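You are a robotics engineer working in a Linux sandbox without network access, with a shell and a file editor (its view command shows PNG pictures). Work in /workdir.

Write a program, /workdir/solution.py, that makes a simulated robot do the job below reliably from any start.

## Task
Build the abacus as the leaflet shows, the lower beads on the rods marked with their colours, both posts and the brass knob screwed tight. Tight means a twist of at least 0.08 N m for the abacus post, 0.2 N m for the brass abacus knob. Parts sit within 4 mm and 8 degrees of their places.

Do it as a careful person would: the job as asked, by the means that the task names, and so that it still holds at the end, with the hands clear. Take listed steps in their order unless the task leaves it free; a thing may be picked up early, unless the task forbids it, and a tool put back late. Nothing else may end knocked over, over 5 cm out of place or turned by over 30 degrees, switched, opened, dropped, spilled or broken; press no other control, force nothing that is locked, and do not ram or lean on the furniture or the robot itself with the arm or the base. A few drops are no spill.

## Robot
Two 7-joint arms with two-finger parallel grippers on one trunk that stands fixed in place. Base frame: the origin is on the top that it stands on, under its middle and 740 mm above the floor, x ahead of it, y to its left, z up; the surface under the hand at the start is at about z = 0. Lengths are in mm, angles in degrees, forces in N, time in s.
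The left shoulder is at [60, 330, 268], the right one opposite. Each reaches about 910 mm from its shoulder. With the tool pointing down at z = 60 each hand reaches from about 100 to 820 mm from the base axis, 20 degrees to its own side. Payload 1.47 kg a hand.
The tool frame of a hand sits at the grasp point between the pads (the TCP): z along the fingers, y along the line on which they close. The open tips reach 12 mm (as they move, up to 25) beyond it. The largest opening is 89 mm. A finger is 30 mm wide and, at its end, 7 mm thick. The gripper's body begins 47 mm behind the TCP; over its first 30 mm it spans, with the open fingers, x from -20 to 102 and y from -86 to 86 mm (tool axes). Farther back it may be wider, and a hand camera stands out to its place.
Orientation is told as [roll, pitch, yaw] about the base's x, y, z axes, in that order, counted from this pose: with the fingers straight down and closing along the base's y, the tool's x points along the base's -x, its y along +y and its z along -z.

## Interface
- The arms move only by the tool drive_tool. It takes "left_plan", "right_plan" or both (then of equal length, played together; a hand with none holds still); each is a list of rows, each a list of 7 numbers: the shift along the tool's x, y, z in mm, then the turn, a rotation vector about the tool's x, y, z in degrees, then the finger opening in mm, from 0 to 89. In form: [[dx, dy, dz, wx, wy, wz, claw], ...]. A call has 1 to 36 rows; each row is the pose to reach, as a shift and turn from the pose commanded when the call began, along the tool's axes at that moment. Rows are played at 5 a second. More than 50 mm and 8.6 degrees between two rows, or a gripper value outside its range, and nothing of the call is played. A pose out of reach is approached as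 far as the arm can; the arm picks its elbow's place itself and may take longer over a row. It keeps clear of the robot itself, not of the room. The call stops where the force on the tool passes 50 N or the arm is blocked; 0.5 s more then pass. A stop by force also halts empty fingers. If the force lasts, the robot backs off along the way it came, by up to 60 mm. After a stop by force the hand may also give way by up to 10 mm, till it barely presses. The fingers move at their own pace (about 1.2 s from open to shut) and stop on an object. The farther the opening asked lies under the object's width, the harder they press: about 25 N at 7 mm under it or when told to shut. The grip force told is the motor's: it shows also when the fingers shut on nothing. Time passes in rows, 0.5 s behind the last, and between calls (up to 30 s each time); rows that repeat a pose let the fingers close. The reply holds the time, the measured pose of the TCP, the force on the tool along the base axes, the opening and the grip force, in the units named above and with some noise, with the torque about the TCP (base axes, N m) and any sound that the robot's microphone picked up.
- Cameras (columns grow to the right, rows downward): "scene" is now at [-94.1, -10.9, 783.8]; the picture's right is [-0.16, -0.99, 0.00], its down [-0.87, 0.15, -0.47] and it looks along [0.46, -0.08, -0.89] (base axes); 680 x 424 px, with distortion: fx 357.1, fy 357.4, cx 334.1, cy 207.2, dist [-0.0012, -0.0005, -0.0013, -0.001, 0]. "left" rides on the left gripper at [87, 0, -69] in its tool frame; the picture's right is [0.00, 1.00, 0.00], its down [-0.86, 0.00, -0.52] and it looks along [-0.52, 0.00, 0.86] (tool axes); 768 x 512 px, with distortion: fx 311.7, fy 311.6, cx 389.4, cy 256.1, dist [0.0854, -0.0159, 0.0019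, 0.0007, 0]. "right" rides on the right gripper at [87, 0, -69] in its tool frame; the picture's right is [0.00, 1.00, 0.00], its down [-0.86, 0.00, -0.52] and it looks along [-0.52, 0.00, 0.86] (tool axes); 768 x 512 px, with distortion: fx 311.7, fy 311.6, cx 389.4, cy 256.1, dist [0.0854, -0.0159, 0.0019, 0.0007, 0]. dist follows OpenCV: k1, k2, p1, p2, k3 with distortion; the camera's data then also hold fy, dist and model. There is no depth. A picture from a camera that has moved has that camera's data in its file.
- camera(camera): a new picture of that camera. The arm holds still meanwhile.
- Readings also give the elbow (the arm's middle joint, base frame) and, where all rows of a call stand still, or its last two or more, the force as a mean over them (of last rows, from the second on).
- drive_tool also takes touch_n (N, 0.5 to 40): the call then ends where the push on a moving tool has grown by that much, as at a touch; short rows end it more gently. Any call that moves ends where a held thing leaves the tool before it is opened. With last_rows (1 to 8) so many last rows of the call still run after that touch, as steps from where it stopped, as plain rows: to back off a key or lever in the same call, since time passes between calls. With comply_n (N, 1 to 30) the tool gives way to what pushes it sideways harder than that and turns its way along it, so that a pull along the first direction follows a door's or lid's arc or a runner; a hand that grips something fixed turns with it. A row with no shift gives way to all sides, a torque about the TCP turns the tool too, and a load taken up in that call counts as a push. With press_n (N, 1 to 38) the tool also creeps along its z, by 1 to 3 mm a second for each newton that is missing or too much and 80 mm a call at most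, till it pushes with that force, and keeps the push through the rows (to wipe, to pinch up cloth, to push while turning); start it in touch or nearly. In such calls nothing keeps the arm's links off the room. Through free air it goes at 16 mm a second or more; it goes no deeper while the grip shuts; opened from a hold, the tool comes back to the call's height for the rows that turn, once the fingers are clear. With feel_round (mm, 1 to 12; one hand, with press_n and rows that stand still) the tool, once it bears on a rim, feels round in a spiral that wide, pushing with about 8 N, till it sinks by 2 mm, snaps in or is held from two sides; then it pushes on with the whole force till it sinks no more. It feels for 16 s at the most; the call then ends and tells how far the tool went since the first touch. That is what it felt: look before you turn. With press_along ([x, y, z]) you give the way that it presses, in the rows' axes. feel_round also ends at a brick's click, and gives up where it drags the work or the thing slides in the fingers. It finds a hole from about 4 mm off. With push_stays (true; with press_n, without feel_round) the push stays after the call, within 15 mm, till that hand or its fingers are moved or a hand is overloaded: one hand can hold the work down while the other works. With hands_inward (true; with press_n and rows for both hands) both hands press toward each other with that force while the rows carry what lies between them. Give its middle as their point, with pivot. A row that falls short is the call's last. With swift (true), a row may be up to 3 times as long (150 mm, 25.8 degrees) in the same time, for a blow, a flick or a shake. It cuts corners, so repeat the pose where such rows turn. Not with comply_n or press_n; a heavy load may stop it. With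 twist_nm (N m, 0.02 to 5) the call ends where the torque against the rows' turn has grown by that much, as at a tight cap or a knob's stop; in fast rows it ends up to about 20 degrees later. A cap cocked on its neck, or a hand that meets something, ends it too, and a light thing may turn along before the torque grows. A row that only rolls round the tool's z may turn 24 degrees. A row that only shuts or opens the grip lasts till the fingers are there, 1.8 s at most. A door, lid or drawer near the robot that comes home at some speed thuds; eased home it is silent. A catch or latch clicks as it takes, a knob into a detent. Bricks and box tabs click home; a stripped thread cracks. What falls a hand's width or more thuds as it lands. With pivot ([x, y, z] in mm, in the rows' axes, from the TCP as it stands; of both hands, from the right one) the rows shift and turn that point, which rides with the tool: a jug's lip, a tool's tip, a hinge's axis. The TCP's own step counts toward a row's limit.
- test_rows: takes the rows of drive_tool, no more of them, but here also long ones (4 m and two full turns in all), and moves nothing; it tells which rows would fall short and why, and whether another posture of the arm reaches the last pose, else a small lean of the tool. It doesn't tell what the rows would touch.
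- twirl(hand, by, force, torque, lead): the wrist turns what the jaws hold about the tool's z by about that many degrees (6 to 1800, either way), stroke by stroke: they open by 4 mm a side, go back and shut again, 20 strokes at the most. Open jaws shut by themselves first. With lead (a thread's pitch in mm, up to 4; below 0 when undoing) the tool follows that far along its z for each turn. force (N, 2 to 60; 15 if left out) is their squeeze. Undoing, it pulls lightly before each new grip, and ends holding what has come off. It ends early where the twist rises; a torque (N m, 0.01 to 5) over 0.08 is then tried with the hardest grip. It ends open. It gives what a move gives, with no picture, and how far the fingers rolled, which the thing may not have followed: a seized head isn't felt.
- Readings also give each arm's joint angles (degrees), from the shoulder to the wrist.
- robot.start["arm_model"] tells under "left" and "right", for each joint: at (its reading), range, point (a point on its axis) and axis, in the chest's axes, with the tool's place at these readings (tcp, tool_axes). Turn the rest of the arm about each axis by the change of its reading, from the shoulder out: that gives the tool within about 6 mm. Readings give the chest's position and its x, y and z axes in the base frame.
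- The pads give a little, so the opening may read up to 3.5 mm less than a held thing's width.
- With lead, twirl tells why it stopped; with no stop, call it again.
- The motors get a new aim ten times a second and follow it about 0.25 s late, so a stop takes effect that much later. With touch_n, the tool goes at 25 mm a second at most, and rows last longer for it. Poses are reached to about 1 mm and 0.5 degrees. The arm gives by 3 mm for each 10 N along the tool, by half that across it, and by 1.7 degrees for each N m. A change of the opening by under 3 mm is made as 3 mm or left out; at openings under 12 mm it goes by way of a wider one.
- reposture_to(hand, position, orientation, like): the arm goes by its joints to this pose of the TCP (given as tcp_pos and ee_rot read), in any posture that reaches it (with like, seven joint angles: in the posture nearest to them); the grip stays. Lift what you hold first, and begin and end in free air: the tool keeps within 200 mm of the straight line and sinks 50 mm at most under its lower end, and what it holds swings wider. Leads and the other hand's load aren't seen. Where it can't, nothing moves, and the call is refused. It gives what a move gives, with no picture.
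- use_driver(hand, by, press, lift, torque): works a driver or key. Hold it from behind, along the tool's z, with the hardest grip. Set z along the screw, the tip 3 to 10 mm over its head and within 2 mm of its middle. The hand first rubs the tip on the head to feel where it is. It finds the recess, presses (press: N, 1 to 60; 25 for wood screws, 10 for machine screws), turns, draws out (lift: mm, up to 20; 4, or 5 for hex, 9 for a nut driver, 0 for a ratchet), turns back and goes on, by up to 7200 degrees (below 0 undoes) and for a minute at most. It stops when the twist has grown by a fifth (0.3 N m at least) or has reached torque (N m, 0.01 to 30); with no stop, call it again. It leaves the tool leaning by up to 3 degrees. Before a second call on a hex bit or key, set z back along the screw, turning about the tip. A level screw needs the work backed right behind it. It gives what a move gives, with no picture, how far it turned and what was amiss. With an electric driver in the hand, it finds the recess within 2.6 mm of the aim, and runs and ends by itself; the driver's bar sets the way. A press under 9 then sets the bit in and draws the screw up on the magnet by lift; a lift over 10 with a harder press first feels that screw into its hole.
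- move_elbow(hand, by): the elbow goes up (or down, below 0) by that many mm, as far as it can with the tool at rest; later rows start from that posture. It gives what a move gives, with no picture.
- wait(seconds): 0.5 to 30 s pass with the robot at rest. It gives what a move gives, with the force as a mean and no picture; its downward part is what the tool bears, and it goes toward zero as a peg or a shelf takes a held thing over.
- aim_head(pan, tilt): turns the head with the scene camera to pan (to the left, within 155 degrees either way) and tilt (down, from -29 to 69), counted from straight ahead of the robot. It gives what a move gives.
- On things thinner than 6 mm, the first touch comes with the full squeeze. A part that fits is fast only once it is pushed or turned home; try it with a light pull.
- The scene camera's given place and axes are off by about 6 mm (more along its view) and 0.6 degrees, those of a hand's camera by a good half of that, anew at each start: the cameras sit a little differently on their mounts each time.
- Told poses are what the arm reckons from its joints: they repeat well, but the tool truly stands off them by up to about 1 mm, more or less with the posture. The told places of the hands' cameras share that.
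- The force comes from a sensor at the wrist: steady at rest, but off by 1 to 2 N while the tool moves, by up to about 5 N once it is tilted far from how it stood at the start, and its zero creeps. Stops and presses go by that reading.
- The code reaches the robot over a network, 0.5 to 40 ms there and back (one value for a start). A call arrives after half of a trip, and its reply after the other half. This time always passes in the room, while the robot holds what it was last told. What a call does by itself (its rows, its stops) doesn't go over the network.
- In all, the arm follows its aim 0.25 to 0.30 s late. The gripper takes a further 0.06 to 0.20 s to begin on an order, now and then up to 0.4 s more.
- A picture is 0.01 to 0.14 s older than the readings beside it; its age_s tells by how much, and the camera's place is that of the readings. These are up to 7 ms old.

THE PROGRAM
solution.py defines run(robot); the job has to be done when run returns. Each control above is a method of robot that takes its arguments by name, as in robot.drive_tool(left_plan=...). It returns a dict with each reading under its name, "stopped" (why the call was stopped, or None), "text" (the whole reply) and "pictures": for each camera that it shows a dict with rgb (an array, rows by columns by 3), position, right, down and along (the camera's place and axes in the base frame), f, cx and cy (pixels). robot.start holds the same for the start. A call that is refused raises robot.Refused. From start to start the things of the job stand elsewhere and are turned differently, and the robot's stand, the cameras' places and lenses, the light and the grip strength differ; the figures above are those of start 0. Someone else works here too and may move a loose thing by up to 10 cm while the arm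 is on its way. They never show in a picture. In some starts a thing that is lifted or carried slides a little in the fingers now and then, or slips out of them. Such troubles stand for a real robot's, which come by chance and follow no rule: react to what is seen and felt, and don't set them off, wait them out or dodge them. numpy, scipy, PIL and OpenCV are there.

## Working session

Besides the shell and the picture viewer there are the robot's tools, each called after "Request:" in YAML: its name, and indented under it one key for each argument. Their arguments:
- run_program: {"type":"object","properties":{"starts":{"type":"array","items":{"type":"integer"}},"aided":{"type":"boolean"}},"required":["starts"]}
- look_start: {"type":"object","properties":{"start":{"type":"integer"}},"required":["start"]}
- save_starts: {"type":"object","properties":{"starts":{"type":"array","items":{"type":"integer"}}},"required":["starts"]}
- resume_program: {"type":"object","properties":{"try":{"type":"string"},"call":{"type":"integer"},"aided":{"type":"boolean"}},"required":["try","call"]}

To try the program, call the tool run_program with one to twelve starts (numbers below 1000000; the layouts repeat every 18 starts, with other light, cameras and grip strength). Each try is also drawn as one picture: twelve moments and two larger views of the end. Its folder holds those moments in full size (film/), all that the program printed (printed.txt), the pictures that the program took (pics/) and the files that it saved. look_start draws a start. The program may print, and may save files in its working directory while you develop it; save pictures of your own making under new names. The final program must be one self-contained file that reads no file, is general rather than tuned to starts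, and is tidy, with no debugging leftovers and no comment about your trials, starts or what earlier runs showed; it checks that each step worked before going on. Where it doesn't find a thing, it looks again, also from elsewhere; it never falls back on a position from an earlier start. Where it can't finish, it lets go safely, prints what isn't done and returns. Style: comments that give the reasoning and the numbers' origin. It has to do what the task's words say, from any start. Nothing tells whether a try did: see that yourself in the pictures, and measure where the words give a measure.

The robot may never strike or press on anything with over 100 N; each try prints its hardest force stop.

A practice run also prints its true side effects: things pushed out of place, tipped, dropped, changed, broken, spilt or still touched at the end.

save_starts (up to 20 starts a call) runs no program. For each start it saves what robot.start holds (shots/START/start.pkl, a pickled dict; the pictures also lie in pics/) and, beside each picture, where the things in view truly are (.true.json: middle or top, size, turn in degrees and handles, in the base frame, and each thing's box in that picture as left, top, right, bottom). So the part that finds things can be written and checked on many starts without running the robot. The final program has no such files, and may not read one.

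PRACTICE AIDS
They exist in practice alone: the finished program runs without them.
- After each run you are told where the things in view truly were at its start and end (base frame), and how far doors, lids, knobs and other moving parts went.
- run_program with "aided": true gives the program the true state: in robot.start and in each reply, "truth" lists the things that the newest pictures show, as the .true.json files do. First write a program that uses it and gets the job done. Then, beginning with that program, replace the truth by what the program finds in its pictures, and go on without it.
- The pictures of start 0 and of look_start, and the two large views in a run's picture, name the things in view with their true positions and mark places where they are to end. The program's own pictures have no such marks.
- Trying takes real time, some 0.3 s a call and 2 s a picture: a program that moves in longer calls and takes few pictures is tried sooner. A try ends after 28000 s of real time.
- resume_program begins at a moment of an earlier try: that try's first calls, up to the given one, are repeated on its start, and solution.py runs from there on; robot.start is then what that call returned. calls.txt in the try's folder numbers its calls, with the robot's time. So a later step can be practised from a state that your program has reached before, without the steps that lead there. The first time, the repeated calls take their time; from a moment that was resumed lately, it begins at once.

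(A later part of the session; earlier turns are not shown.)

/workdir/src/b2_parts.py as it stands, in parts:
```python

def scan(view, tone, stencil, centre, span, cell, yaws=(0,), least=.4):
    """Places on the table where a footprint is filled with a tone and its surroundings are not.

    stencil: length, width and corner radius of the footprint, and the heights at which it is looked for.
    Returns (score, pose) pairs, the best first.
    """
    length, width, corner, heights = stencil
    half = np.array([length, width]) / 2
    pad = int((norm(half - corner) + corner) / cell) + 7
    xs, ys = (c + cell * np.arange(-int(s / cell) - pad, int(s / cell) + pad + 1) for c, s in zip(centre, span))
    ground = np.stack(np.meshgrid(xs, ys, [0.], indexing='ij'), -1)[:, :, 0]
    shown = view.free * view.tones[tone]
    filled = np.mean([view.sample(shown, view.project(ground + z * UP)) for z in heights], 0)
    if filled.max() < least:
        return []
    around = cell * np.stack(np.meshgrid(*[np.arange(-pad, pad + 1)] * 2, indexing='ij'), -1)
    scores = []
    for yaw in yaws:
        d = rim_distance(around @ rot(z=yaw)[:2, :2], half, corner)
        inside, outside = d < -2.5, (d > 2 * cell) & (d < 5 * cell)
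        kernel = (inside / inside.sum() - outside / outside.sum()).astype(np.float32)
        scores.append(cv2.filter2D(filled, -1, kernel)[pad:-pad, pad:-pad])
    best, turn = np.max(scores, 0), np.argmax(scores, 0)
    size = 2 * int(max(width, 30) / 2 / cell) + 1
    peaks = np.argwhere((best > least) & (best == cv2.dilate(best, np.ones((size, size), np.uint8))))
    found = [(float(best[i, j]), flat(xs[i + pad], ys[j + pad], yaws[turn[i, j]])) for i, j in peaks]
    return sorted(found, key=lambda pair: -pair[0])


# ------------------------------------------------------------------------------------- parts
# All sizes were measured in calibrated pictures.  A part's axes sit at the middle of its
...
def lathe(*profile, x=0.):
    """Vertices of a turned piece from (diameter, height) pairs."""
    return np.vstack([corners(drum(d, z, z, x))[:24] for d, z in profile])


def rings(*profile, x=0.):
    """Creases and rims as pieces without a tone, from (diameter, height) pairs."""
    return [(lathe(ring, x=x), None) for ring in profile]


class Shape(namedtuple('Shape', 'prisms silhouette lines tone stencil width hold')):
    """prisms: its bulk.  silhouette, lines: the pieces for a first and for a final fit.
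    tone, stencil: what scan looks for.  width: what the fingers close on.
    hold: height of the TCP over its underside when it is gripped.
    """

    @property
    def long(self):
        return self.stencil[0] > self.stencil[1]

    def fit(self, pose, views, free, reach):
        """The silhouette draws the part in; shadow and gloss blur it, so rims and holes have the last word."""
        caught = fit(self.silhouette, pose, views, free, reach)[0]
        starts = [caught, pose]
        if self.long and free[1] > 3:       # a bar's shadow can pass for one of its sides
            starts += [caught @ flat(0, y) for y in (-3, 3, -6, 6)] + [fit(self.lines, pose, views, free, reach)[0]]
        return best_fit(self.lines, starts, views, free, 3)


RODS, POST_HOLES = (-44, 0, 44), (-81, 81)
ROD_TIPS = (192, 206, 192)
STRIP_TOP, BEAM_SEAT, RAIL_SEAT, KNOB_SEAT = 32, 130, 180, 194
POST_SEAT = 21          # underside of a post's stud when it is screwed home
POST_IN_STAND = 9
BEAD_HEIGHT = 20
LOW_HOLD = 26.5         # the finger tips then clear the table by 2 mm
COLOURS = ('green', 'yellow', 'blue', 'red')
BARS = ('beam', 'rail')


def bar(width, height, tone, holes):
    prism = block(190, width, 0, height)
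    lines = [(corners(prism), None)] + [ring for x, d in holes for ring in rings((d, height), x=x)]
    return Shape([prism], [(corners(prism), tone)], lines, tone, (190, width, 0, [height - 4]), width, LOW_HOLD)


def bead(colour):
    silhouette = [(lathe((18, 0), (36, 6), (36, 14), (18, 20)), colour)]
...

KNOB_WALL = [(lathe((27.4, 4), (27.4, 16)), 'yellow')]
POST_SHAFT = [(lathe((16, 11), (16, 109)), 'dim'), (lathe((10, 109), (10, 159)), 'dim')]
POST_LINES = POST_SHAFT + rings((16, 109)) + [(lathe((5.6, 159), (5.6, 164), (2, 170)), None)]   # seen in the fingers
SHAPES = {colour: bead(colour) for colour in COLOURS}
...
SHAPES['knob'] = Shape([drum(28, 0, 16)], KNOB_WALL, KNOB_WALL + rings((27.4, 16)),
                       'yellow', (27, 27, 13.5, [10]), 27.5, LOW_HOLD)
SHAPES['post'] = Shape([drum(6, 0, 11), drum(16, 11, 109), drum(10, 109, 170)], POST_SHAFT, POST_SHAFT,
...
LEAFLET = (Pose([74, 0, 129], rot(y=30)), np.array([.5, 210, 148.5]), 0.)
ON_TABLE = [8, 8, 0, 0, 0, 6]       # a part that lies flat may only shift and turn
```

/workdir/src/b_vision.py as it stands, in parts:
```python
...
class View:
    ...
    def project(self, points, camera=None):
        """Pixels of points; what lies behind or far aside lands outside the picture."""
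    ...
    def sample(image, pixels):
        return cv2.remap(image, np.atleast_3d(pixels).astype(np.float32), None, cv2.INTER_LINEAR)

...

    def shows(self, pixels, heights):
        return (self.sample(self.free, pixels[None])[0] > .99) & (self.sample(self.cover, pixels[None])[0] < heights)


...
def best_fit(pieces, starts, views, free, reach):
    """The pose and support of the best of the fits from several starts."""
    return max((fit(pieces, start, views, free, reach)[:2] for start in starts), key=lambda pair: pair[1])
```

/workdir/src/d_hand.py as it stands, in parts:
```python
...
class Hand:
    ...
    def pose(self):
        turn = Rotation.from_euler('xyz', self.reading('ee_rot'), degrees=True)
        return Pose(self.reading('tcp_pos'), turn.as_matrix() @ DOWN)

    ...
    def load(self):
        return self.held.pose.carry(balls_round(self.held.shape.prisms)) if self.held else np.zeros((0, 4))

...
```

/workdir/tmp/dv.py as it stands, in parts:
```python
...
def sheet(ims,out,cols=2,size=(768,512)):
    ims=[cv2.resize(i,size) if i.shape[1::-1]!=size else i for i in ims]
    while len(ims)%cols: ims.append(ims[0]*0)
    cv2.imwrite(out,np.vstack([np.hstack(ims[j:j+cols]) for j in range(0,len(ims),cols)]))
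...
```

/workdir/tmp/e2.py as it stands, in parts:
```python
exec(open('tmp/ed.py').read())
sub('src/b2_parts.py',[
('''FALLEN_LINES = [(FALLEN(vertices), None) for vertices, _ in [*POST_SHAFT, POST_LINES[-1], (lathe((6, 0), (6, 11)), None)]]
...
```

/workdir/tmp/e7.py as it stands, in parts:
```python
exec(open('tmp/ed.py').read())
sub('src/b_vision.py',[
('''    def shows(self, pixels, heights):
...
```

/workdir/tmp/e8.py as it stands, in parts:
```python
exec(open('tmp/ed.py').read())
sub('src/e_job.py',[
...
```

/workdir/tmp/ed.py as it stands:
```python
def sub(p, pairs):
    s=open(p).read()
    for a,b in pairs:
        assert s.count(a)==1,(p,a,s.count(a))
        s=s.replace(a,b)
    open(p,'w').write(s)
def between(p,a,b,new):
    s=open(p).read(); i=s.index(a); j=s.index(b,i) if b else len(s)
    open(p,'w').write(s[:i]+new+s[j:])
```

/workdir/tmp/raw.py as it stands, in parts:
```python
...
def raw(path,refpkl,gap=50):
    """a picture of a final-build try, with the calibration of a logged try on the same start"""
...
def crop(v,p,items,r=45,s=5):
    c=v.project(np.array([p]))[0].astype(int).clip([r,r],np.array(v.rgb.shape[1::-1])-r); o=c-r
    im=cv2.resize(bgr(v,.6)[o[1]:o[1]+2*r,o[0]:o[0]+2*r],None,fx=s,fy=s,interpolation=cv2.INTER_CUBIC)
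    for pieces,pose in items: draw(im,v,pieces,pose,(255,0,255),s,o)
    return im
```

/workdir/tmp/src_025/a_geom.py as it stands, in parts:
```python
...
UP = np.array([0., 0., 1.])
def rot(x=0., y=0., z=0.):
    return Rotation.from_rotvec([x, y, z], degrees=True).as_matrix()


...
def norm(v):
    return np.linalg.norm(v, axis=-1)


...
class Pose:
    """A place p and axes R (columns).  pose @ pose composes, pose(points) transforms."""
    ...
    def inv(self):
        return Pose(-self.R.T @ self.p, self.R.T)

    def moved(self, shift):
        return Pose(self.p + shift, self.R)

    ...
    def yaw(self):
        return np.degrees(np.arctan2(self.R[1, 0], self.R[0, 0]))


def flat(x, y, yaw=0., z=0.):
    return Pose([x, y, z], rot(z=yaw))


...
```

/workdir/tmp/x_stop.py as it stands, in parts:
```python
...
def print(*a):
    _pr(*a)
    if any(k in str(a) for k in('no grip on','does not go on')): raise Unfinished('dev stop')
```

View /workdir/tmp/o.png

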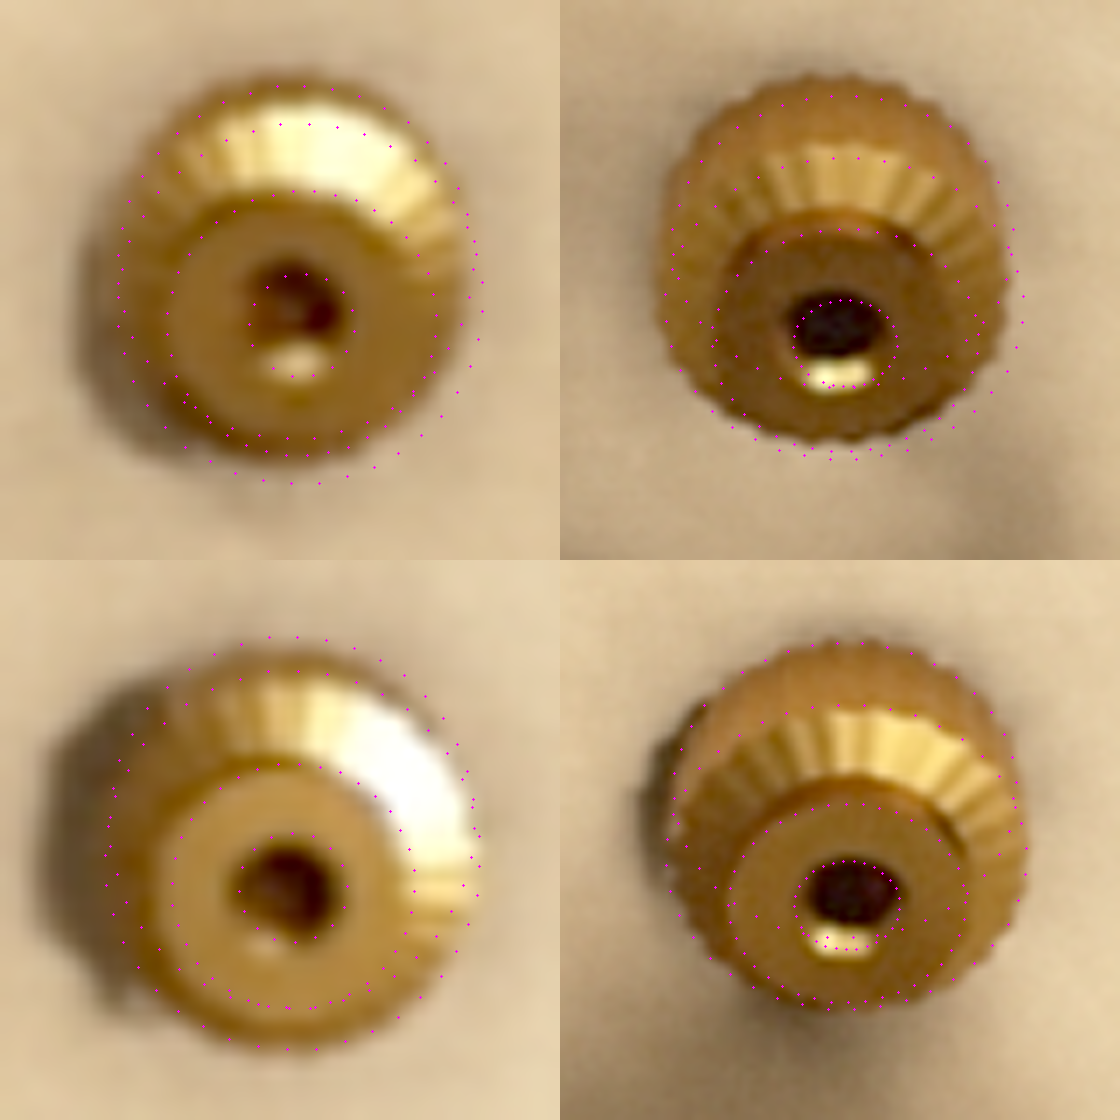

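```bash
cd /workdir; cp -r src tmp/src_030; cat > tmp/e1.py <<'E'
exec(open('tmp/ed.py').read())
sub('src/a_geom.py',[('''        return np.degrees(np.arctan2(self.R[1, 0], self.R[0, 0]))
''','''        return np.degrees(np.arctan2(self.R[1, 0], self.R[0, 0]))

    @property
    def tilt(self):
        return np.degrees(np.arccos(np.clip(self.R[2, 2], -1, 1)))
''')])
sub('src/b2_parts.py',[
("""'prisms silhouette lines tone stencil width hold')):""","""'prisms silhouette lines tone stencil width hold below', defaults=[None])):"""),
("""    hold: height of the TCP over its underside when it is gripped.
""","""    hold: height of the TCP over its underside when it is gripped.  below: its lines from underneath.
"""),
("""        return best_fit(self.lines, starts, views, free, 3)

""","""        return best_fit(self.lines, starts, views, free, 3)

    def fit_askew(self, pose, view, reach):
        \"\"\"For a part that has fallen: it may lean on another, stand on its rim or lie upside down.\"\"\"
        if self.long:
            attitudes, free = [(0, tilt) for tilt in (-14, -7, 7, 14)], [8, 8, 4, 0, 3, 6]
        else:
            attitudes, free = [(0, 0), (0, 180), *itertools.product(range(0, 360, 60), (35, 70, 110, 145))], ASKEW
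        vertices = np.vstack([piece for piece, _ in self.silhouette])
        middle = (vertices.min(0) + vertices.max(0)) / 2
        seen, fits = pose(middle), []
        sight = (view.pose.p - seen) / (view.pose.p - seen)[2]
        for yaw, tilt in attitudes:     # each start touches the table and stays on the line of sight
            R = pose.R @ rot(z=yaw) @ rot(y=tilt)
            start = Pose(seen + (((middle - vertices) @ R[2]).max() - seen[2]) * sight - R @ middle, R)
            lines = self.lines if start.inv()(view.pose.p)[2] > middle[2] else self.below
            if lines:
                fits.append(fit(lines, fit(lines[:len(self.silhouette)], start, [view], free, reach)[0], [view], free, 3))
        return max(fits, key=lambda found: found[1], default=(pose, 0.))[:2]

"""),
("""KNOB_WALL = [(lathe((27.4, 4), (27.4, 16)), 'yellow')]
""","""KNOB_WALL = [(lathe((27.4, 4), (27.4, 16)), 'yellow')]
KNOB_FOOT = [(lathe((17.7, 0), (27.4, 6), (27.4, 16), (2, 18)), 'yellow')] + rings((27.4, 6), (17.7, 0), (7.8, 0))
"""),
("""'yellow', (27, 27, 13.5, [10]), 27.5, LOW_HOLD)""","""'yellow', (27, 27, 13.5, [10]), 27.5, LOW_HOLD, KNOB_FOOT)"""),
("""may only shift and turn
""","""may only shift and turn
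ASKEW = [6, 6, 6, 15, 15, 0]
"""),
])
E
cat tmp/ed.py; python3 tmp/e1.py; cat > tmp/t73.py <<'E'
exec(open('tmp/raw.py').read())
def show(v,kind,c,ims,span=60):
    sh=SHAPES[kind]
    for s,p in scan(v,sh.tone,sh.stencil,c,(span,span),3,(0,),.3)[:1]:
        scale=norm(p.p-v.pose.p)/v.focal[0]; t=time.time()
        f,fs=sh.fit(p,[v],ON_TABLE[:5]+[0],max(3,7/scale)); a,as_=sh.fit_askew(p,v,max(3,7/scale))
        print(kind,f'scale {scale:.2f} scan {s:.2f} flat {fs:.2f} askew {as_:.2f} tilt {a.tilt:.0f} dir {np.degrees(np.arctan2(*a.R[1::-1,2])):.0f}',a(10*UP).round(1),f'{time.time()-t:.1f}s')
        r=int(max(30/scale,14)); lines=sh.lines if a.inv()(v.pose.p)[2]>10 else sh.below or sh.lines
        ims.append(cv2.resize(crop(v,a(10*UP),[(lines,a)],r,max(int(200/r),1)),(300,300)))
if 1:
    ims=[]
    for k,c in((675,[330,-45]),(679,[330,-45]),(775,[297,-42]),(779,[297,-42])): show(raw(f'runs/027_start64/pics/{k}_left','runs/028_start64',41.5),'knob',c,ims)
    for k in(108,109): show(load(f'runs/028_start63/p{k}.pkl'),'knob',[463,134],ims)
    for k in(108,109,110,113,136,139,100,106,119,120): print(k,end=' '); show(load(f'runs/028_start64/p{k}.pkl'),'blue',[427,-313],ims,25)
    sheet(ims,'tmp/o.png',4,(300,300))
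E
python3 tmp/t73.py
```

```text
def sub(p, pairs):
    s=open(p).read()
    for a,b in pairs:
        assert s.count(a)==1,(p,a,s.count(a))
        s=s.replace(a,b)
    open(p,'w').write(s)
def between(p,a,b,new):
    s=open(p).read(); i=s.index(a); j=s.index(b,i) if b else len(s)
    open(p,'w').write(s[:i]+new+s[j:])
knob scale 1.12 scan 0.84 flat 0.84 askew 0.88 tilt 25 dir 47 [330.5 -46.1  13.1] 0.2s
knob scale 0.56 scan 0.70 flat 0.85 askew 0.99 tilt 34 dir -133 [327.7 -45.   11.6] 0.2s
knob scale 1.11 scan 0.83 flat 0.74 askew 0.81 tilt 179 dir -101 [297.5 -40.9   9.3] 0.2s
knob scale 0.56 scan 0.84 flat 0.84 askew 0.89 tilt 1 dir 92 [297.1 -40.5   6.4] 0.2s
knob scale 1.10 scan 0.82 flat 0.72 askew 0.85 tilt 78 dir -1 [464.6 134.8  10.8] 0.2s
knob scale 0.56 scan 0.61 flat 0.63 askew 0.74 tilt 40 dir 18 [465.4 136.   15.2] 0.2s
108 blue scale 3.52 scan 0.95 flat 0.69 askew 0.87 tilt 91 dir -180 [ 444.7 -326.2   15.1] 0.1s
109 blue scale 3.46 scan 0.91 flat 0.88 askew 0.91 tilt 13 dir 79 [ 434.6 -333.2    6.9] 0.1s
110 blue scale 1.13 scan 0.70 flat 0.50 askew 0.76 tilt 64 dir -8 [ 431.3 -309.7    3.6] 0.1s
113 blue scale 1.12 scan 0.59 flat 0.44 askew 0.77 tilt 97 dir -3 [ 423.6 -313.5    5.5] 0.1s
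136 blue scale 1.13 scan 0.57 flat 0.47 askew 0.72 tilt 95 dir -2 [ 423.4 -312.8    6.3] 0.1s
139 blue scale 1.13 scan 0.70 flat 0.50 askew 0.77 tilt 99 dir 173 [ 428.  -311.    10.9] 0.1s
100 blue scale 1.80 scan 0.55 flat 0.47 askew 0.83 tilt 57 dir 177 [ 422.1 -310.9    8.2] 0.1s
106 blue scale 2.01 scan 0.58 flat 0.47 askew 0.89 tilt 91 dir 179 [ 426.2 -313.4   13.9] 0.1s
119 blue scale 2.06 scan 0.69 flat 0.61 askew 0.82 tilt 104 dir 178 [ 429.3 -313.4    9.8] 0.1s
120 blue scale 1.99 scan 0.58 flat 0.53 askew 0.92 tilt 87 dir -2 [ 429.4 -312.4   11.7] 0.1s
```

View /workdir/tmp/o.png

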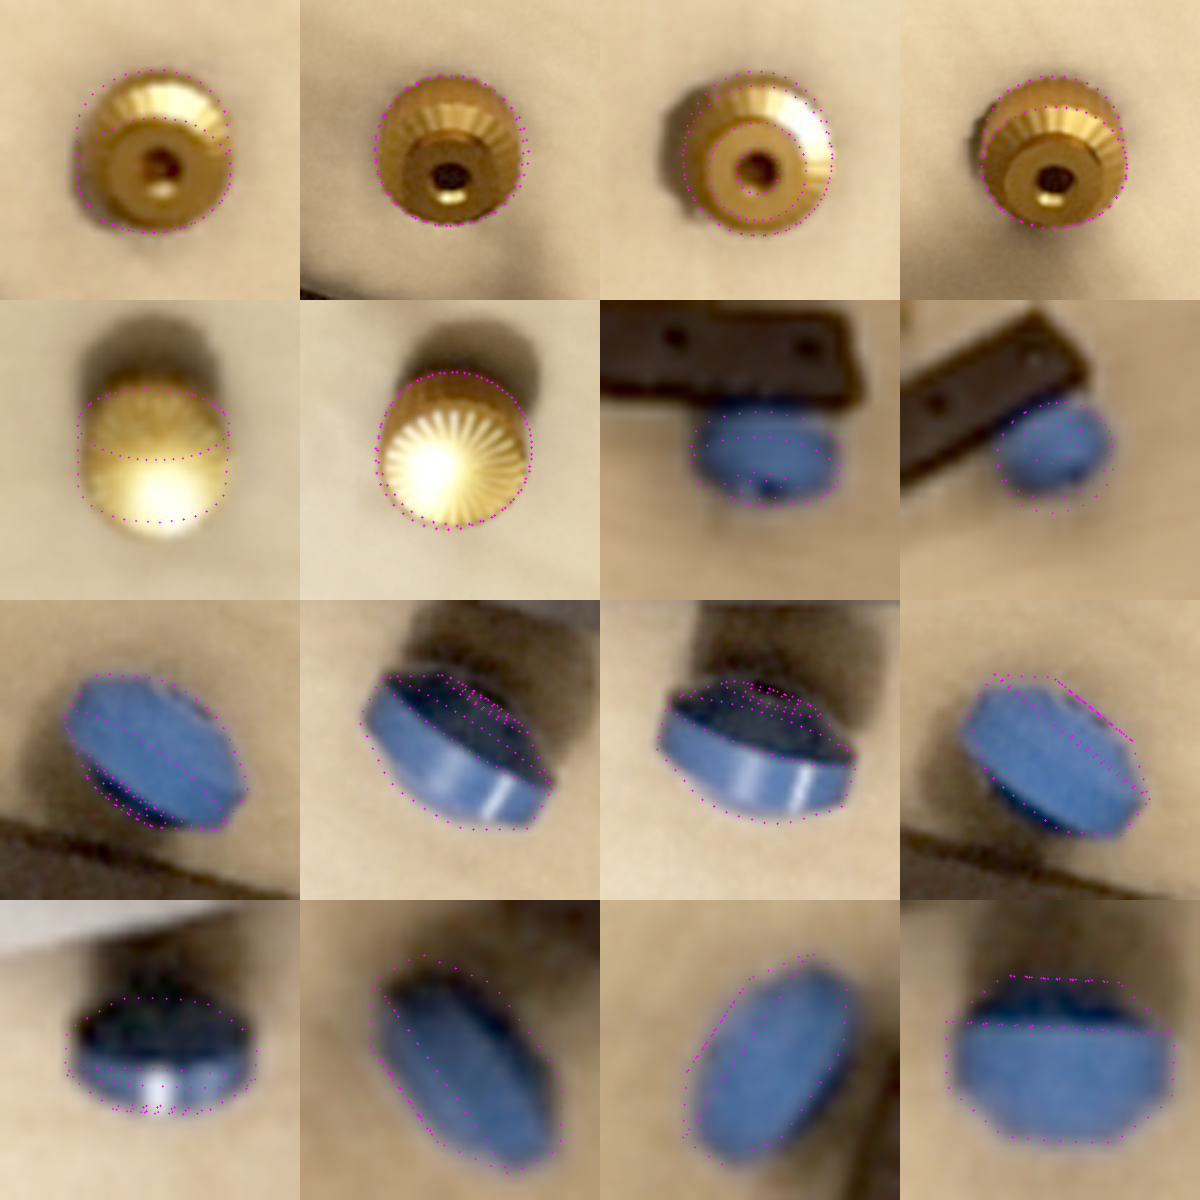

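```bash
cd /workdir; cat > tmp/e2.py <<'E'
exec(open('tmp/ed.py').read())
between('src/b2_parts.py','    def fit_askew','\n\nRODS, POST_HOLES','''    def fit_askew(self, pose, view, reach):
        """For a part that has fallen: it may lean, stand on its rim, lie upside down or on top of another."""
        if self.long:
            attitudes, free = [(0, tilt) for tilt in (0, -7, 7, -14, 14)], [8, 8, .5, 0, 3, 6]
        else:
            attitudes = [(0, 0), (0, 180), *itertools.product(range(0, 360, 45), (35, 65, 90))]
            free = [6, 6, .5, 15, 15, 15]
        middle, fits = Pose(self.stencil[3][0] * UP), [(pose, 0.)]
        for (yaw, tilt), lift in itertools.product(attitudes, (0, 17)):
            found = pose @ middle @ Pose(R=rot(z=yaw) @ rot(y=tilt)) @ middle.inv()
            from_below = (found @ middle).inv()(view.pose.p)[2] < 0
            if lines := self.below if from_below else self.lines:
                for pieces, radius in ((lines[:len(self.silhouette)], reach), (lines, 4), (lines, 3)):
                    found, support = fit_resting(pieces, found, lift, view, free, radius)
                if from_below:      # its outline is much the same from either side; the foot and the hole tell
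                    support += fit(lines[-2:], found, [view], np.zeros(6), 2)[1] - .5
                fits.append((found, support - .07 * bool(lift)))    # from afar the height hardly shows
        return max(fits, key=lambda pair: pair[1])
''')
sub('src/b2_parts.py',[('ASKEW = [6, 6, 6, 15, 15, 0]\n','')])
sub('src/b_vision.py',[('''def scan(view''','''def fit_resting(pieces, pose, height, view, free, reach):
    """Slides a part along the line of sight until it rests at this height, and fits it there in level axes."""
    vertices = pose(np.vstack([piece for piece, _ in pieces]))
    level = Pose((vertices.min(0) + vertices.max(0)) / 2, rot(z=pose.yaw))
    own, sight = level.inv() @ pose, view.pose.p - level.p
    level = level.moved((height - vertices[:, 2].min()) * sight / sight[2])
    level, support, _ = fit([(own(piece), tone) for piece, tone in pieces], level, [view], free, reach)
    return level @ own, support


def scan(view''')])
E
python3 tmp/e2.py; python3 tmp/t73.py
```

```text
Traceback (most recent call last):
  File "/workdir/tmp/e2.py", line 22, in <module>
    sub('src/b_vision.py',[('''def scan(view''','''def fit_resting(pieces, pose, height, view, free, reach):
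    ~~~^^^^^^^^^^^^^^^^^^^^^^^^^^^^^^^^^^^^^^^^^^^^^^^^^^^^^^^^^^^^^^^^^^^^^^^^^^^^^^^^^^^^^^^^^^^^^^^^^^^^^
  File "<string>", line 4, in sub
AssertionError: ('src/b_vision.py', 'def scan(view', 0)
Traceback (most recent call last):
  File "/workdir/tmp/t73.py", line 12, in <module>
    for k,c in((675,[330,-45]),(679,[330,-45]),(775,[297,-42]),(779,[297,-42])): show(raw(f'runs/027_start64/pics/{k}_left','runs/028_start64',41.5),'knob',c,ims)
                                                                                 ~~~~^^^^^^^^^^^^^^^^^^^^^^^^^^^^^^^^^^^^^^^^^^^^^^^^^^^^^^^^^^^^^^^^^^^^^^^^^^^^^
  File "/workdir/tmp/t73.py", line 6, in show
    f,fs=sh.fit(p,[v],ON_TABLE[:5]+[0],max(3,7/scale)); a,as_=sh.fit_askew(p,v,max(3,7/scale))
                                                              ~~~~~~~~~~~~^^^^^^^^^^^^^^^^^^^^
  File "/workdir/src/b2_parts.py", line 76, in fit_askew
    found, support = fit_resting(pieces, found, lift, view, free, radius)
                     ^^^^^^^^^^^
NameError: name 'fit_resting' is not defined
```

View /workdir/tmp/o.png

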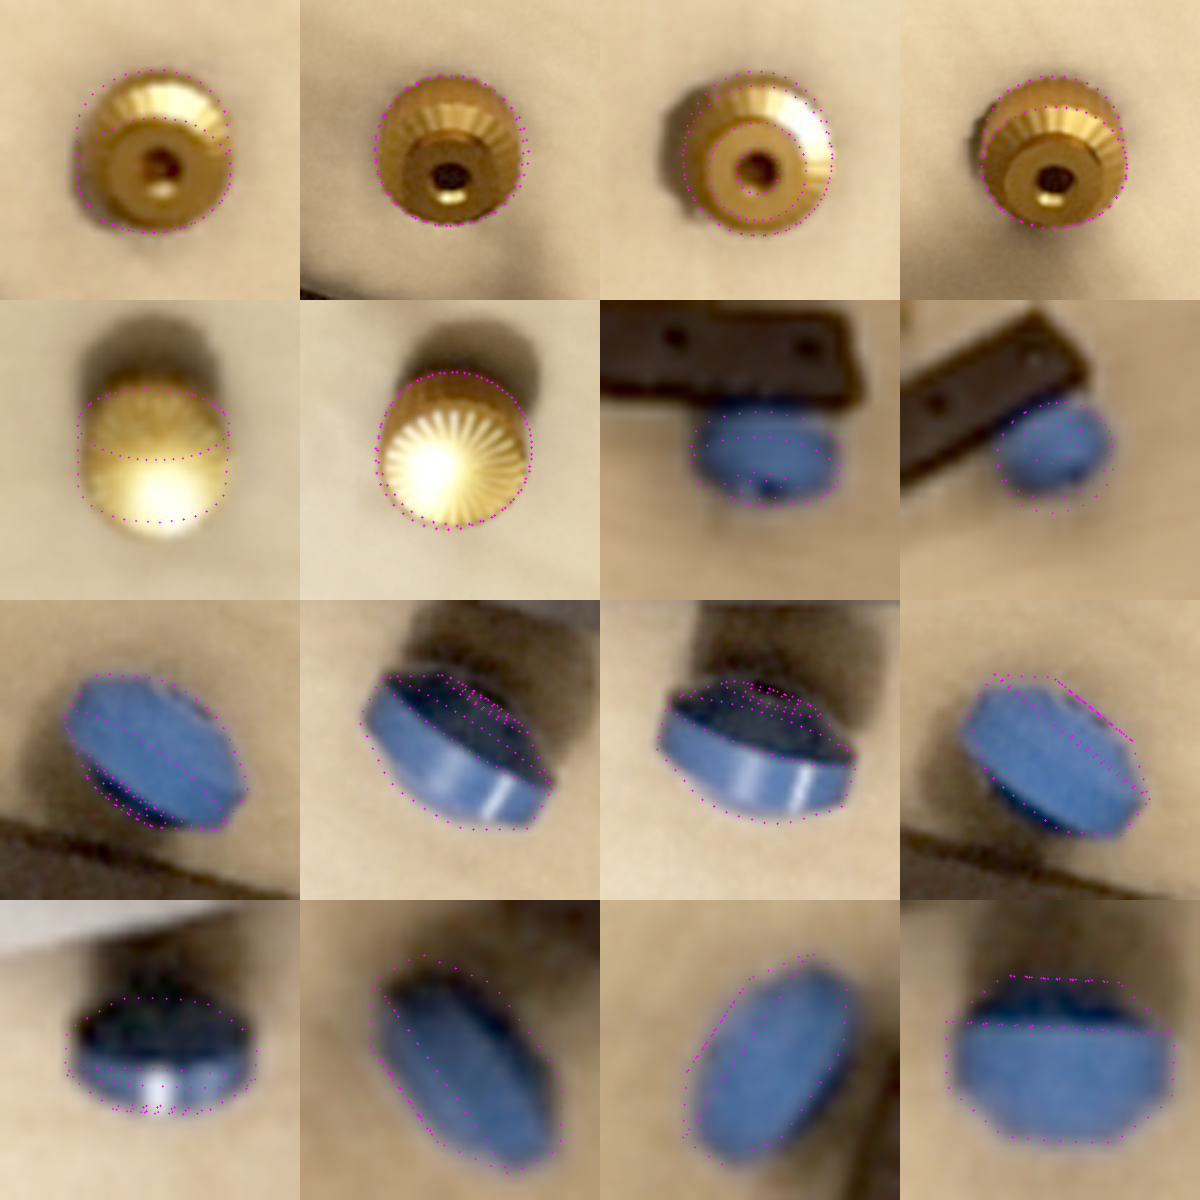

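```bash
cd /workdir; grep -n "def scan\|def best_fit" src/*; cat > tmp/e2.py <<'E'
exec(open('tmp/ed.py').read())
import glob
f=[x for x in glob.glob('src/*.py') if 'def scan(' in open(x).read()][0]
sub(f,[('''def scan(view''','''def fit_resting(pieces, pose, height, view, free, reach):
    """Slides a part along the line of sight until it rests at this height, and fits it there in level axes."""
    vertices = pose(np.vstack([piece for piece, _ in pieces]))
    level = Pose((vertices.min(0) + vertices.max(0)) / 2, rot(z=pose.yaw))
    own, sight = level.inv() @ pose, view.pose.p - level.p
    level = level.moved((height - vertices[:, 2].min()) * sight / sight[2])
    level, support, _ = fit([(own(piece), tone) for piece, tone in pieces], level, [view], free, reach)
    return level @ own, support


def scan(view''')])
sub('src/b2_parts.py',[('(35, 65, 90))]','(35, 65, 90, 115))]')])
E
python3 tmp/e2.py; python3 tmp/t73.py
```

```text
src/b2_parts.py:2:def scan(view, tone, stencil, centre, span, cell, yaws=(0,), least=.4):
src/b_vision.py:193:def best_fit(pieces, starts, views, free, reach):
knob scale 1.12 scan 0.84 flat 0.84 askew 1.26 tilt 112 dir -130 [332.4 -44.1  14.9] 0.9s
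knob scale 0.56 scan 0.70 flat 0.85 askew 0.96 tilt 34 dir -159 [328.  -46.3  12.3] 0.9s
knob scale 1.11 scan 0.83 flat 0.74 askew 1.22 tilt 179 dir -175 [297.4 -40.5   8. ] 0.8s
knob scale 0.56 scan 0.84 flat 0.84 askew 0.98 tilt 112 dir 6 [294.2 -45.1  14.9] 0.9s
knob scale 1.10 scan 0.82 flat 0.72 askew 1.17 tilt 80 dir -132 [465.2 136.1  14.2] 0.9s
knob scale 0.56 scan 0.61 flat 0.63 askew 1.05 tilt 63 dir -163 [464.5 135.2  14.1] 0.9s
108 blue scale 3.52 scan 0.95 flat 0.69 askew 0.88 tilt 39 dir 67 [ 442.6 -325.9   15.5] 0.6s
109 blue scale 3.46 scan 0.91 flat 0.88 askew 0.94 tilt 113 dir 164 [ 426.1 -325.6   18.4] 0.5s
110 blue scale 1.13 scan 0.70 flat 0.50 askew 0.77 tilt 91 dir 178 [ 427.7 -312.7   17.9] 0.6s
113 blue scale 1.12 scan 0.59 flat 0.44 askew 0.72 tilt 74 dir 176 [ 426.5 -312.1   18.3] 0.6s
136 blue scale 1.13 scan 0.57 flat 0.47 askew 0.69 tilt 72 dir 177 [ 426.  -312.3   18.2] 0.6s
139 blue scale 1.13 scan 0.70 flat 0.50 askew 0.83 tilt 91 dir 178 [ 427.7 -312.5   17.9] 0.6s
100 blue scale 1.80 scan 0.55 flat 0.47 askew 0.84 tilt 60 dir 178 [ 427.1 -311.7   17.2] 0.6s
106 blue scale 2.01 scan 0.58 flat 0.47 askew 0.87 tilt 91 dir 180 [ 426.2 -309.4   18. ] 0.6s
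119 blue scale 2.06 scan 0.69 flat 0.61 askew 0.85 tilt 104 dir 178 [ 427.1 -312.5   18.4] 0.6s
120 blue scale 1.99 scan 0.58 flat 0.53 askew 0.94 tilt 87 dir -2 [ 429.1 -312.6   18.1] 0.6s
```

View /workdir/tmp/o.png

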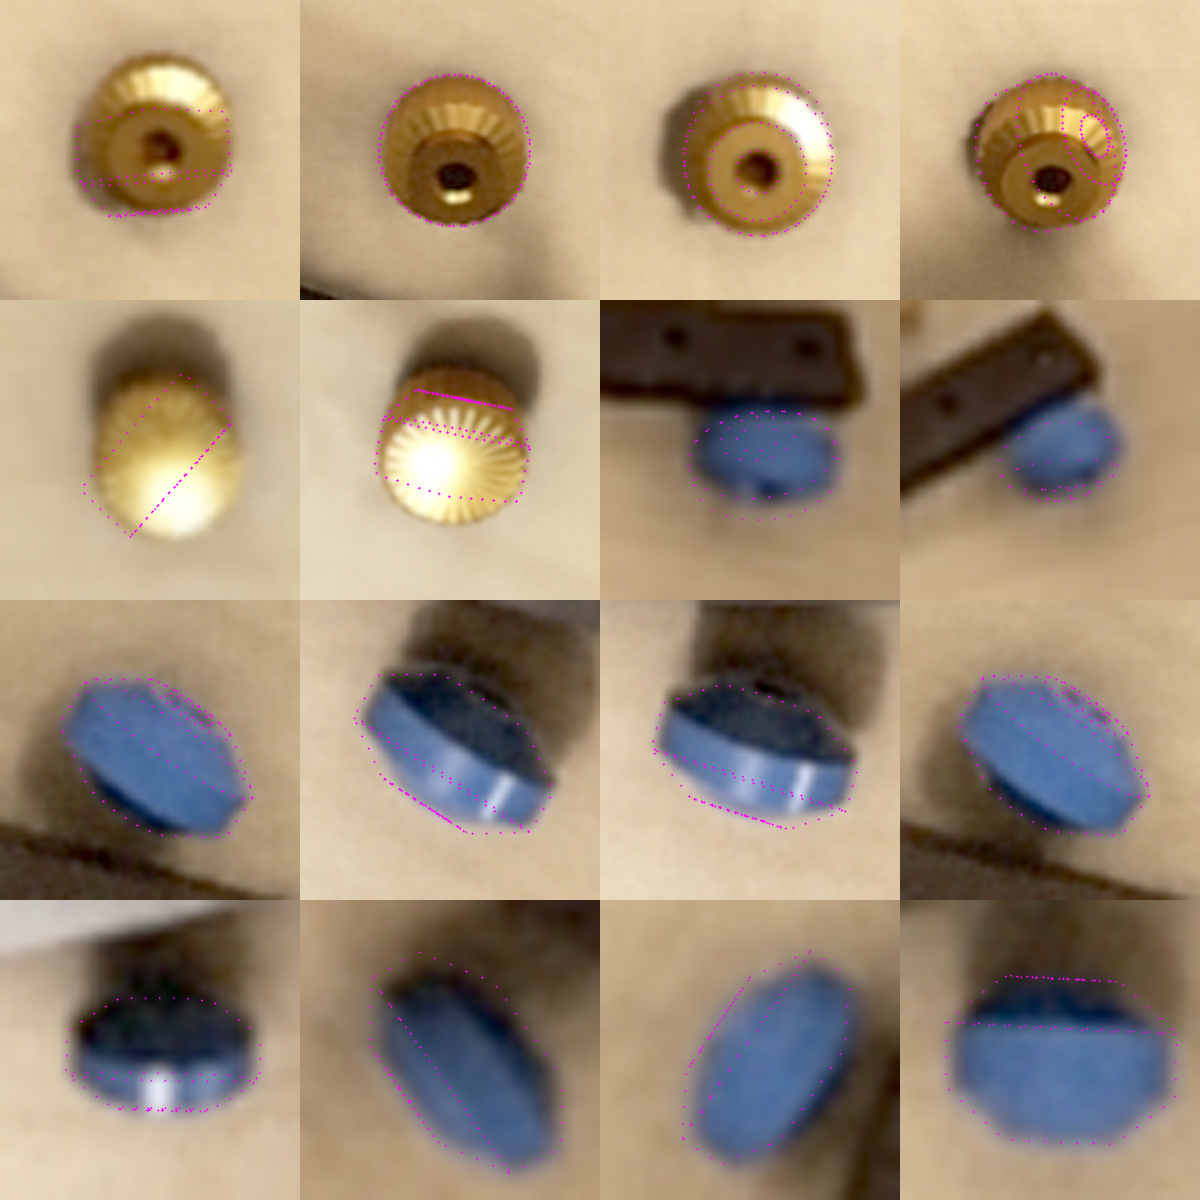

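```bash
cd /workdir; python3 - <<'E'
exec(open('tmp/ed.py').read())
s=open('src/b2_parts.py').read(); i=s.index('def fit_resting'); j=s.index('# ------------------------------------------------------------------------------------- parts')
open('src/b_vision.py','a').write('\n\n'+s[i:j].rstrip('\n')+'\n'); open('src/b2_parts.py','w').write('\n'+s[j:])
between('src/b2_parts.py','    def fit_askew','\n\nRODS, POST_HOLES','''    def fit_askew(self, pose, view, reach):
        """For a part that has fallen: it may lean on another, lie on top of one or stand on its rim."""
        if self.long:
            attitudes, free = [(0, tilt) for tilt in (-7, 7, -14, 14)], [8, 8, .5, 0, 3, 6]
        else:
            attitudes, free = itertools.product(range(0, 360, 45), (35, 65, 90)), [6, 6, .5, 15, 15, 15]
        middle, fits = Pose(self.stencil[3][0] * UP), []
        for (yaw, tilt), lift in itertools.product([(0, 0), *attitudes], (0, 17)):      # the base's plate is 16 high
            found = pose @ middle @ Pose(R=rot(z=yaw) @ rot(y=tilt)) @ middle.inv()
            eye = (found @ middle).inv()(view.pose.p)
            lines = self.lines if eye[2] > .35 * norm(eye) else self.silhouette       # rims show from above only
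            for pieces, radius in ((self.silhouette, reach), (lines, 4), (lines, 3)):
                found, support = fit_resting(pieces, found, lift, view, free, radius)
            fits.append((found, support - .07 * bool(lift)))        # from afar the height hardly shows
        return max(fits, key=lambda pair: pair[1])
''')
sub('src/b2_parts.py',[("hold below', defaults=[None])","hold')"),("  below: its lines from underneath.",""),(", LOW_HOLD, KNOB_FOOT)",", LOW_HOLD)"),
("""KNOB_FOOT = [(lathe((17.7, 0), (27.4, 6), (27.4, 16), (2, 18)), 'yellow')] + rings((27.4, 6), (17.7, 0), (7.8, 0))
""","")])
sub('src/b_vision.py',[('''    def shows(self''','''    def shows_hole(self, point):
        """Whether a level face has a hole about here: a spot far darker than all of a ring of 6.5 round it."""
        spots = point + np.array([(x, y, 0) for x in range(-4, 5) for y in range(-4, 5)])
        ring = np.array([6.5 * rot(z=angle)[0] for angle in range(0, 360, 30)])
        light = self.soft.sum(-1)
        rims = self.sample(light, self.project(spots[:, None] + ring)).min(1)
        return (self.sample(light, self.project(spots)[None])[0] / (rims + 1)).min()

    def shows(self''')])
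E
cat > tmp/t74.py <<'E'
exec(open('tmp/raw.py').read())
import re
FULL=[(lathe((17.7,0),(27.4,6),(27.4,16),(2,18)),'yellow')]
alt=SHAPES['knob']._replace(silhouette=FULL,lines=FULL+rings((27.4,16)))
def show(name,v,c):
    out=name
    for sh in(SHAPES['knob'],alt):
      for s,p in scan(v,sh.tone,sh.stencil,c,(20,20),3,(0,),.3)[:1]:
        scale=norm(p.p-v.pose.p)/v.focal[0]
        f,fs=sh.fit(p,[v],ON_TABLE[:5]+[0],max(3,7/scale)); a,as_=sh.fit_askew(p,v,max(3,7/scale))
        out+=f' | {scale:.1f} flat {fs:.2f} {f.p[:2].round(1)} askew {as_-fs:+.2f} t{a.tilt:.0f} hole {v.shows_hole(f(17*UP)):.2f}'
    print(out,flush=True)
for k,c in((675,[330,-45]),(679,[330,-45]),(775,[297,-42]),(779,[297,-42])): show(str(k),raw(f'runs/027_start64/pics/{k}_left','runs/028_start64',41.5),c)
for d in sorted(glob.glob('runs/026_*')):
    L=open(d+'/log.txt').read(); n=[int(x) for x in re.findall(r'PIC (\d+) \w+ pick',L)][-2:]
    c=[float(x) for x in re.findall(r'best_grip: knob \[\s*(\S+)\s+(\S+)',L)[-1]]
    for k in n: show(d[-2:],load(f'{d}/p{k:03d}.pkl'),c)
E
python3 tmp/t74.py; sed -i 's/ else sh.below or sh.lines/ else sh.silhouette/' tmp/t73.py; python3 tmp/t73.py | grep blue; grep -h "insert: knob" runs/02[46]*/log.txt | awk '{print $5,$6,$7,$8}' | tr '\n' ';'
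```

```text
675 | 1.1 flat 0.84 [330.4 -45.4] askew +0.08 t58 hole 0.27 | 1.1 flat 0.86 [330.4 -45.4] askew +0.08 t50 hole 0.27
679 | 0.6 flat 0.85 [328.5 -45.6] askew +0.12 t34 hole 0.13 | 0.6 flat 0.90 [328.3 -45.5] askew +0.05 t52 hole 0.12
775 | 1.1 flat 0.74 [297.6 -41.6] askew +0.04 t2 hole 0.12 | 1.1 flat 0.73 [297.6 -41.7] askew +0.06 t87 hole 0.12
779 | 0.6 flat 0.84 [296.3 -42.6] askew +0.06 t1 hole 0.11 | 0.6 flat 0.84 [295.9 -42.9] askew +0.05 t36 hole 0.12
47 | 1.1 flat 0.69 [259.7   0.8] askew +0.18 t53 hole 1.39 | 1.1 flat 0.69 [259.9   0.9] askew +0.11 t54 hole 1.41
47 | 0.6 flat 0.82 [260.2   1.2] askew +0.07 t36 hole 1.10 | 0.6 flat 0.83 [260.3   1.1] askew +0.07 t35 hole 1.12
48 | 1.1 flat 0.67 [245.6 -46.2] askew +0.16 t63 hole 1.34 | 1.1 flat 0.68 [245.6 -46.3] askew +0.13 t65 hole 1.34
48 | 0.6 flat 0.70 [246.3 -46.3] askew +0.12 t8 hole 1.27 | 0.6 flat 0.73 [246.4 -46.3] askew +0.05 t11 hole 1.27
49 | 1.1 flat 0.81 [ 223.7 -281.1] askew +0.12 t14 hole 1.00 | 1.1 flat 0.82 [ 223.7 -281.1] askew +0.10 t57 hole 1.00
49 | 0.6 flat 0.74 [ 224.1 -281.2] askew -0.09 t90 hole 1.00 | 0.6 flat 0.37 [ 220.2 -278.2] askew +0.33 t79 hole 1.09
50 | 1.1 flat 0.86 [ 287.8 -108.1] askew +0.03 t9 hole 1.25 | 1.1 flat 0.85 [ 287.7 -108.1] askew +0.02 t51 hole 1.26
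50 | 0.6 flat 0.85 [ 287.9 -108.5] askew +0.10 t53 hole 0.89 | 0.6 flat 0.84 [ 287.9 -108.3] askew +0.10 t52 hole 0.88
51 | 1.1 flat 0.81 [164.4 -27.8] askew +0.13 t11 hole 1.05 | 1.1 flat 0.78 [164.3 -27.7] askew +0.14 t12 hole 1.05
51 | 0.6 flat 0.94 [164.2 -28.2] askew -0.01 t2 hole 0.72 | 0.6 flat 0.92 [164.2 -28. ] askew +0.03 t55 hole 0.75
52 | 1.1 flat 0.63 [257.8 -79.7] askew +0.20 t50 hole 1.31 | 1.1 flat 0.64 [257.8 -79.8] askew +0.15 t51 hole 1.32
52 | 0.6 flat 0.81 [259.3 -79.2] askew +0.06 t35 hole 0.98 | 0.6 flat 0.82 [259.4 -79.3] askew +0.04 t34 hole 0.97
53 | 1.1 flat 0.80 [294.2 173.4] askew +0.11 t19 hole 1.12 | 1.1 flat 0.75 [294.2 173.3] askew +0.18 t21 hole 1.12
53 | 0.6 flat 0.95 [294.  173.7] askew +0.05 t124 hole 1.06 | 0.6 flat 0.94 [293.9 173.4] askew +0.05 t128 hole 1.08
54 | 1.1 flat 0.86 [516.5 -79.7] askew +0.09 t14 hole 0.98 | 1.1 flat 0.84 [516.5 -79.8] askew +0.12 t30 hole 0.98
54 | 0.6 flat 0.91 [516.6 -79.8] askew -0.02 t3 hole 0.93 | 0.6 flat 0.87 [516.6 -79.6] askew -0.10 t119 hole 0.88
55 | 1.1 flat 0.72 [387.8 213.9] askew +0.17 t75 hole 1.35 | 1.1 flat 0.73 [387.6 213.8] askew +0.11 t75 hole 1.38
55 | 0.6 flat 0.76 [387.6 213.9] askew +0.04 t1 hole 1.21 | 0.6 flat 0.80 [387.6 214.1] askew +0.01 t4 hole 1.19
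56 | 1.1 flat 0.88 [260.3 -79.3] askew +0.03 t6 hole 1.01 | 1.1 flat 0.85 [260.2 -79.3] askew +0.04 t22 hole 1.02
56 | 0.6 flat 0.94 [260.1 -79. ] askew +0.01 t56 hole 0.97 | 0.6 flat 0.94 [260.1 -79. ] askew +0.01 t50 hole 0.97
57 | 1.1 flat 0.58 [ 247.4 -494.2] askew +0.15 t45 hole 1.28 | 1.1 flat 0.67 [ 247. -494.] askew +0.04 t45 hole 1.26
57 | 0.6 flat 0.67 [ 248.7 -494.4] askew +0.12 t92 hole 1.16 | 0.6 flat 0.66 [ 249.7 -493.9] askew +0.16 t92 hole 1.16
60 | 1.1 flat 0.63 [ 279.3 -397.3] askew +0.18 t80 hole 1.51 | 1.1 flat 0.59 [ 277.8 -397.8] askew +0.21 t80 hole 1.43
60 | 0.6 flat 0.73 [ 278.7 -397. ] askew +0.05 t93 hole 1.40 | 0.6 flat 0.72 [ 278.7 -397.1] askew +0.08 t93 hole 1.38
108 blue scale 3.52 scan 0.95 flat 0.69 askew 1.00 tilt 84 dir 0 [ 442.3 -324.5   18.3] 0.6s
109 blue scale 3.46 scan 0.91 flat 0.88 askew 1.00 tilt 28 dir 29 [ 432.2 -330.9   13.1] 0.6s
110 blue scale 1.13 scan 0.70 flat 0.50 askew 0.90 tilt 83 dir -4 [ 428.  -312.9   18.2] 0.6s
113 blue scale 1.12 scan 0.59 flat 0.44 askew 0.79 tilt 75 dir 175 [ 426.6 -312.6   18.3] 0.6s
136 blue scale 1.13 scan 0.57 flat 0.47 askew 0.76 tilt 107 dir -1 [ 426.8 -312.9   18.3] 0.6s
139 blue scale 1.13 scan 0.70 flat 0.50 askew 0.97 tilt 80 dir -4 [ 427.6 -312.3   18.3] 0.6s
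100 blue scale 1.80 scan 0.55 flat 0.47 askew 0.84 tilt 60 dir 178 [ 427.1 -311.7   17.2] 0.6s
106 blue scale 2.01 scan 0.58 flat 0.47 askew 0.85 tilt 89 dir 1 [ 426.2 -309.2   18.3] 0.6s
119 blue scale 2.06 scan 0.69 flat 0.61 askew 1.00 tilt 69 dir 0 [ 428.4 -312.9   18.1] 0.6s
120 blue scale 1.99 scan 0.58 flat 0.53 askew 0.97 tilt 87 dir -4 [ 428.9 -312.4   17.9] 0.6s
[ 0.3 -0.1 200.1][;[ -1.3 -1.4 200.2][;[ 0.6 -0.8 199.7][;[ -1.2 0.7 200.1][;[ 0.7 0.3 199.8][;[ 0.1 0.1 200.;[ -1.1 1.5 199.2][;[ -0.1 -0.5 201.2][;[ 1. 0.8 199.6][-0.1;[ 0.1 -1. 199.8][;[ 0.7 0.2 200.7][;[ 0.6 0.4 200.;[ 0.1 -1. 200.6][;[ 0.4 0. 200.2][-0.1;[ 0.6 -0.1 199.8][;[ -0.7 1.5 200.2][;[ 0.9 1.6 203.1][;[ -0. 0.1 200.;[ 0.7 0.5 200.2][-0.;[ -0.7 1.8 199.4][;[ -1.2 -1.8 203.2][;[ 0.3 1.2 199.6][-0.;
```

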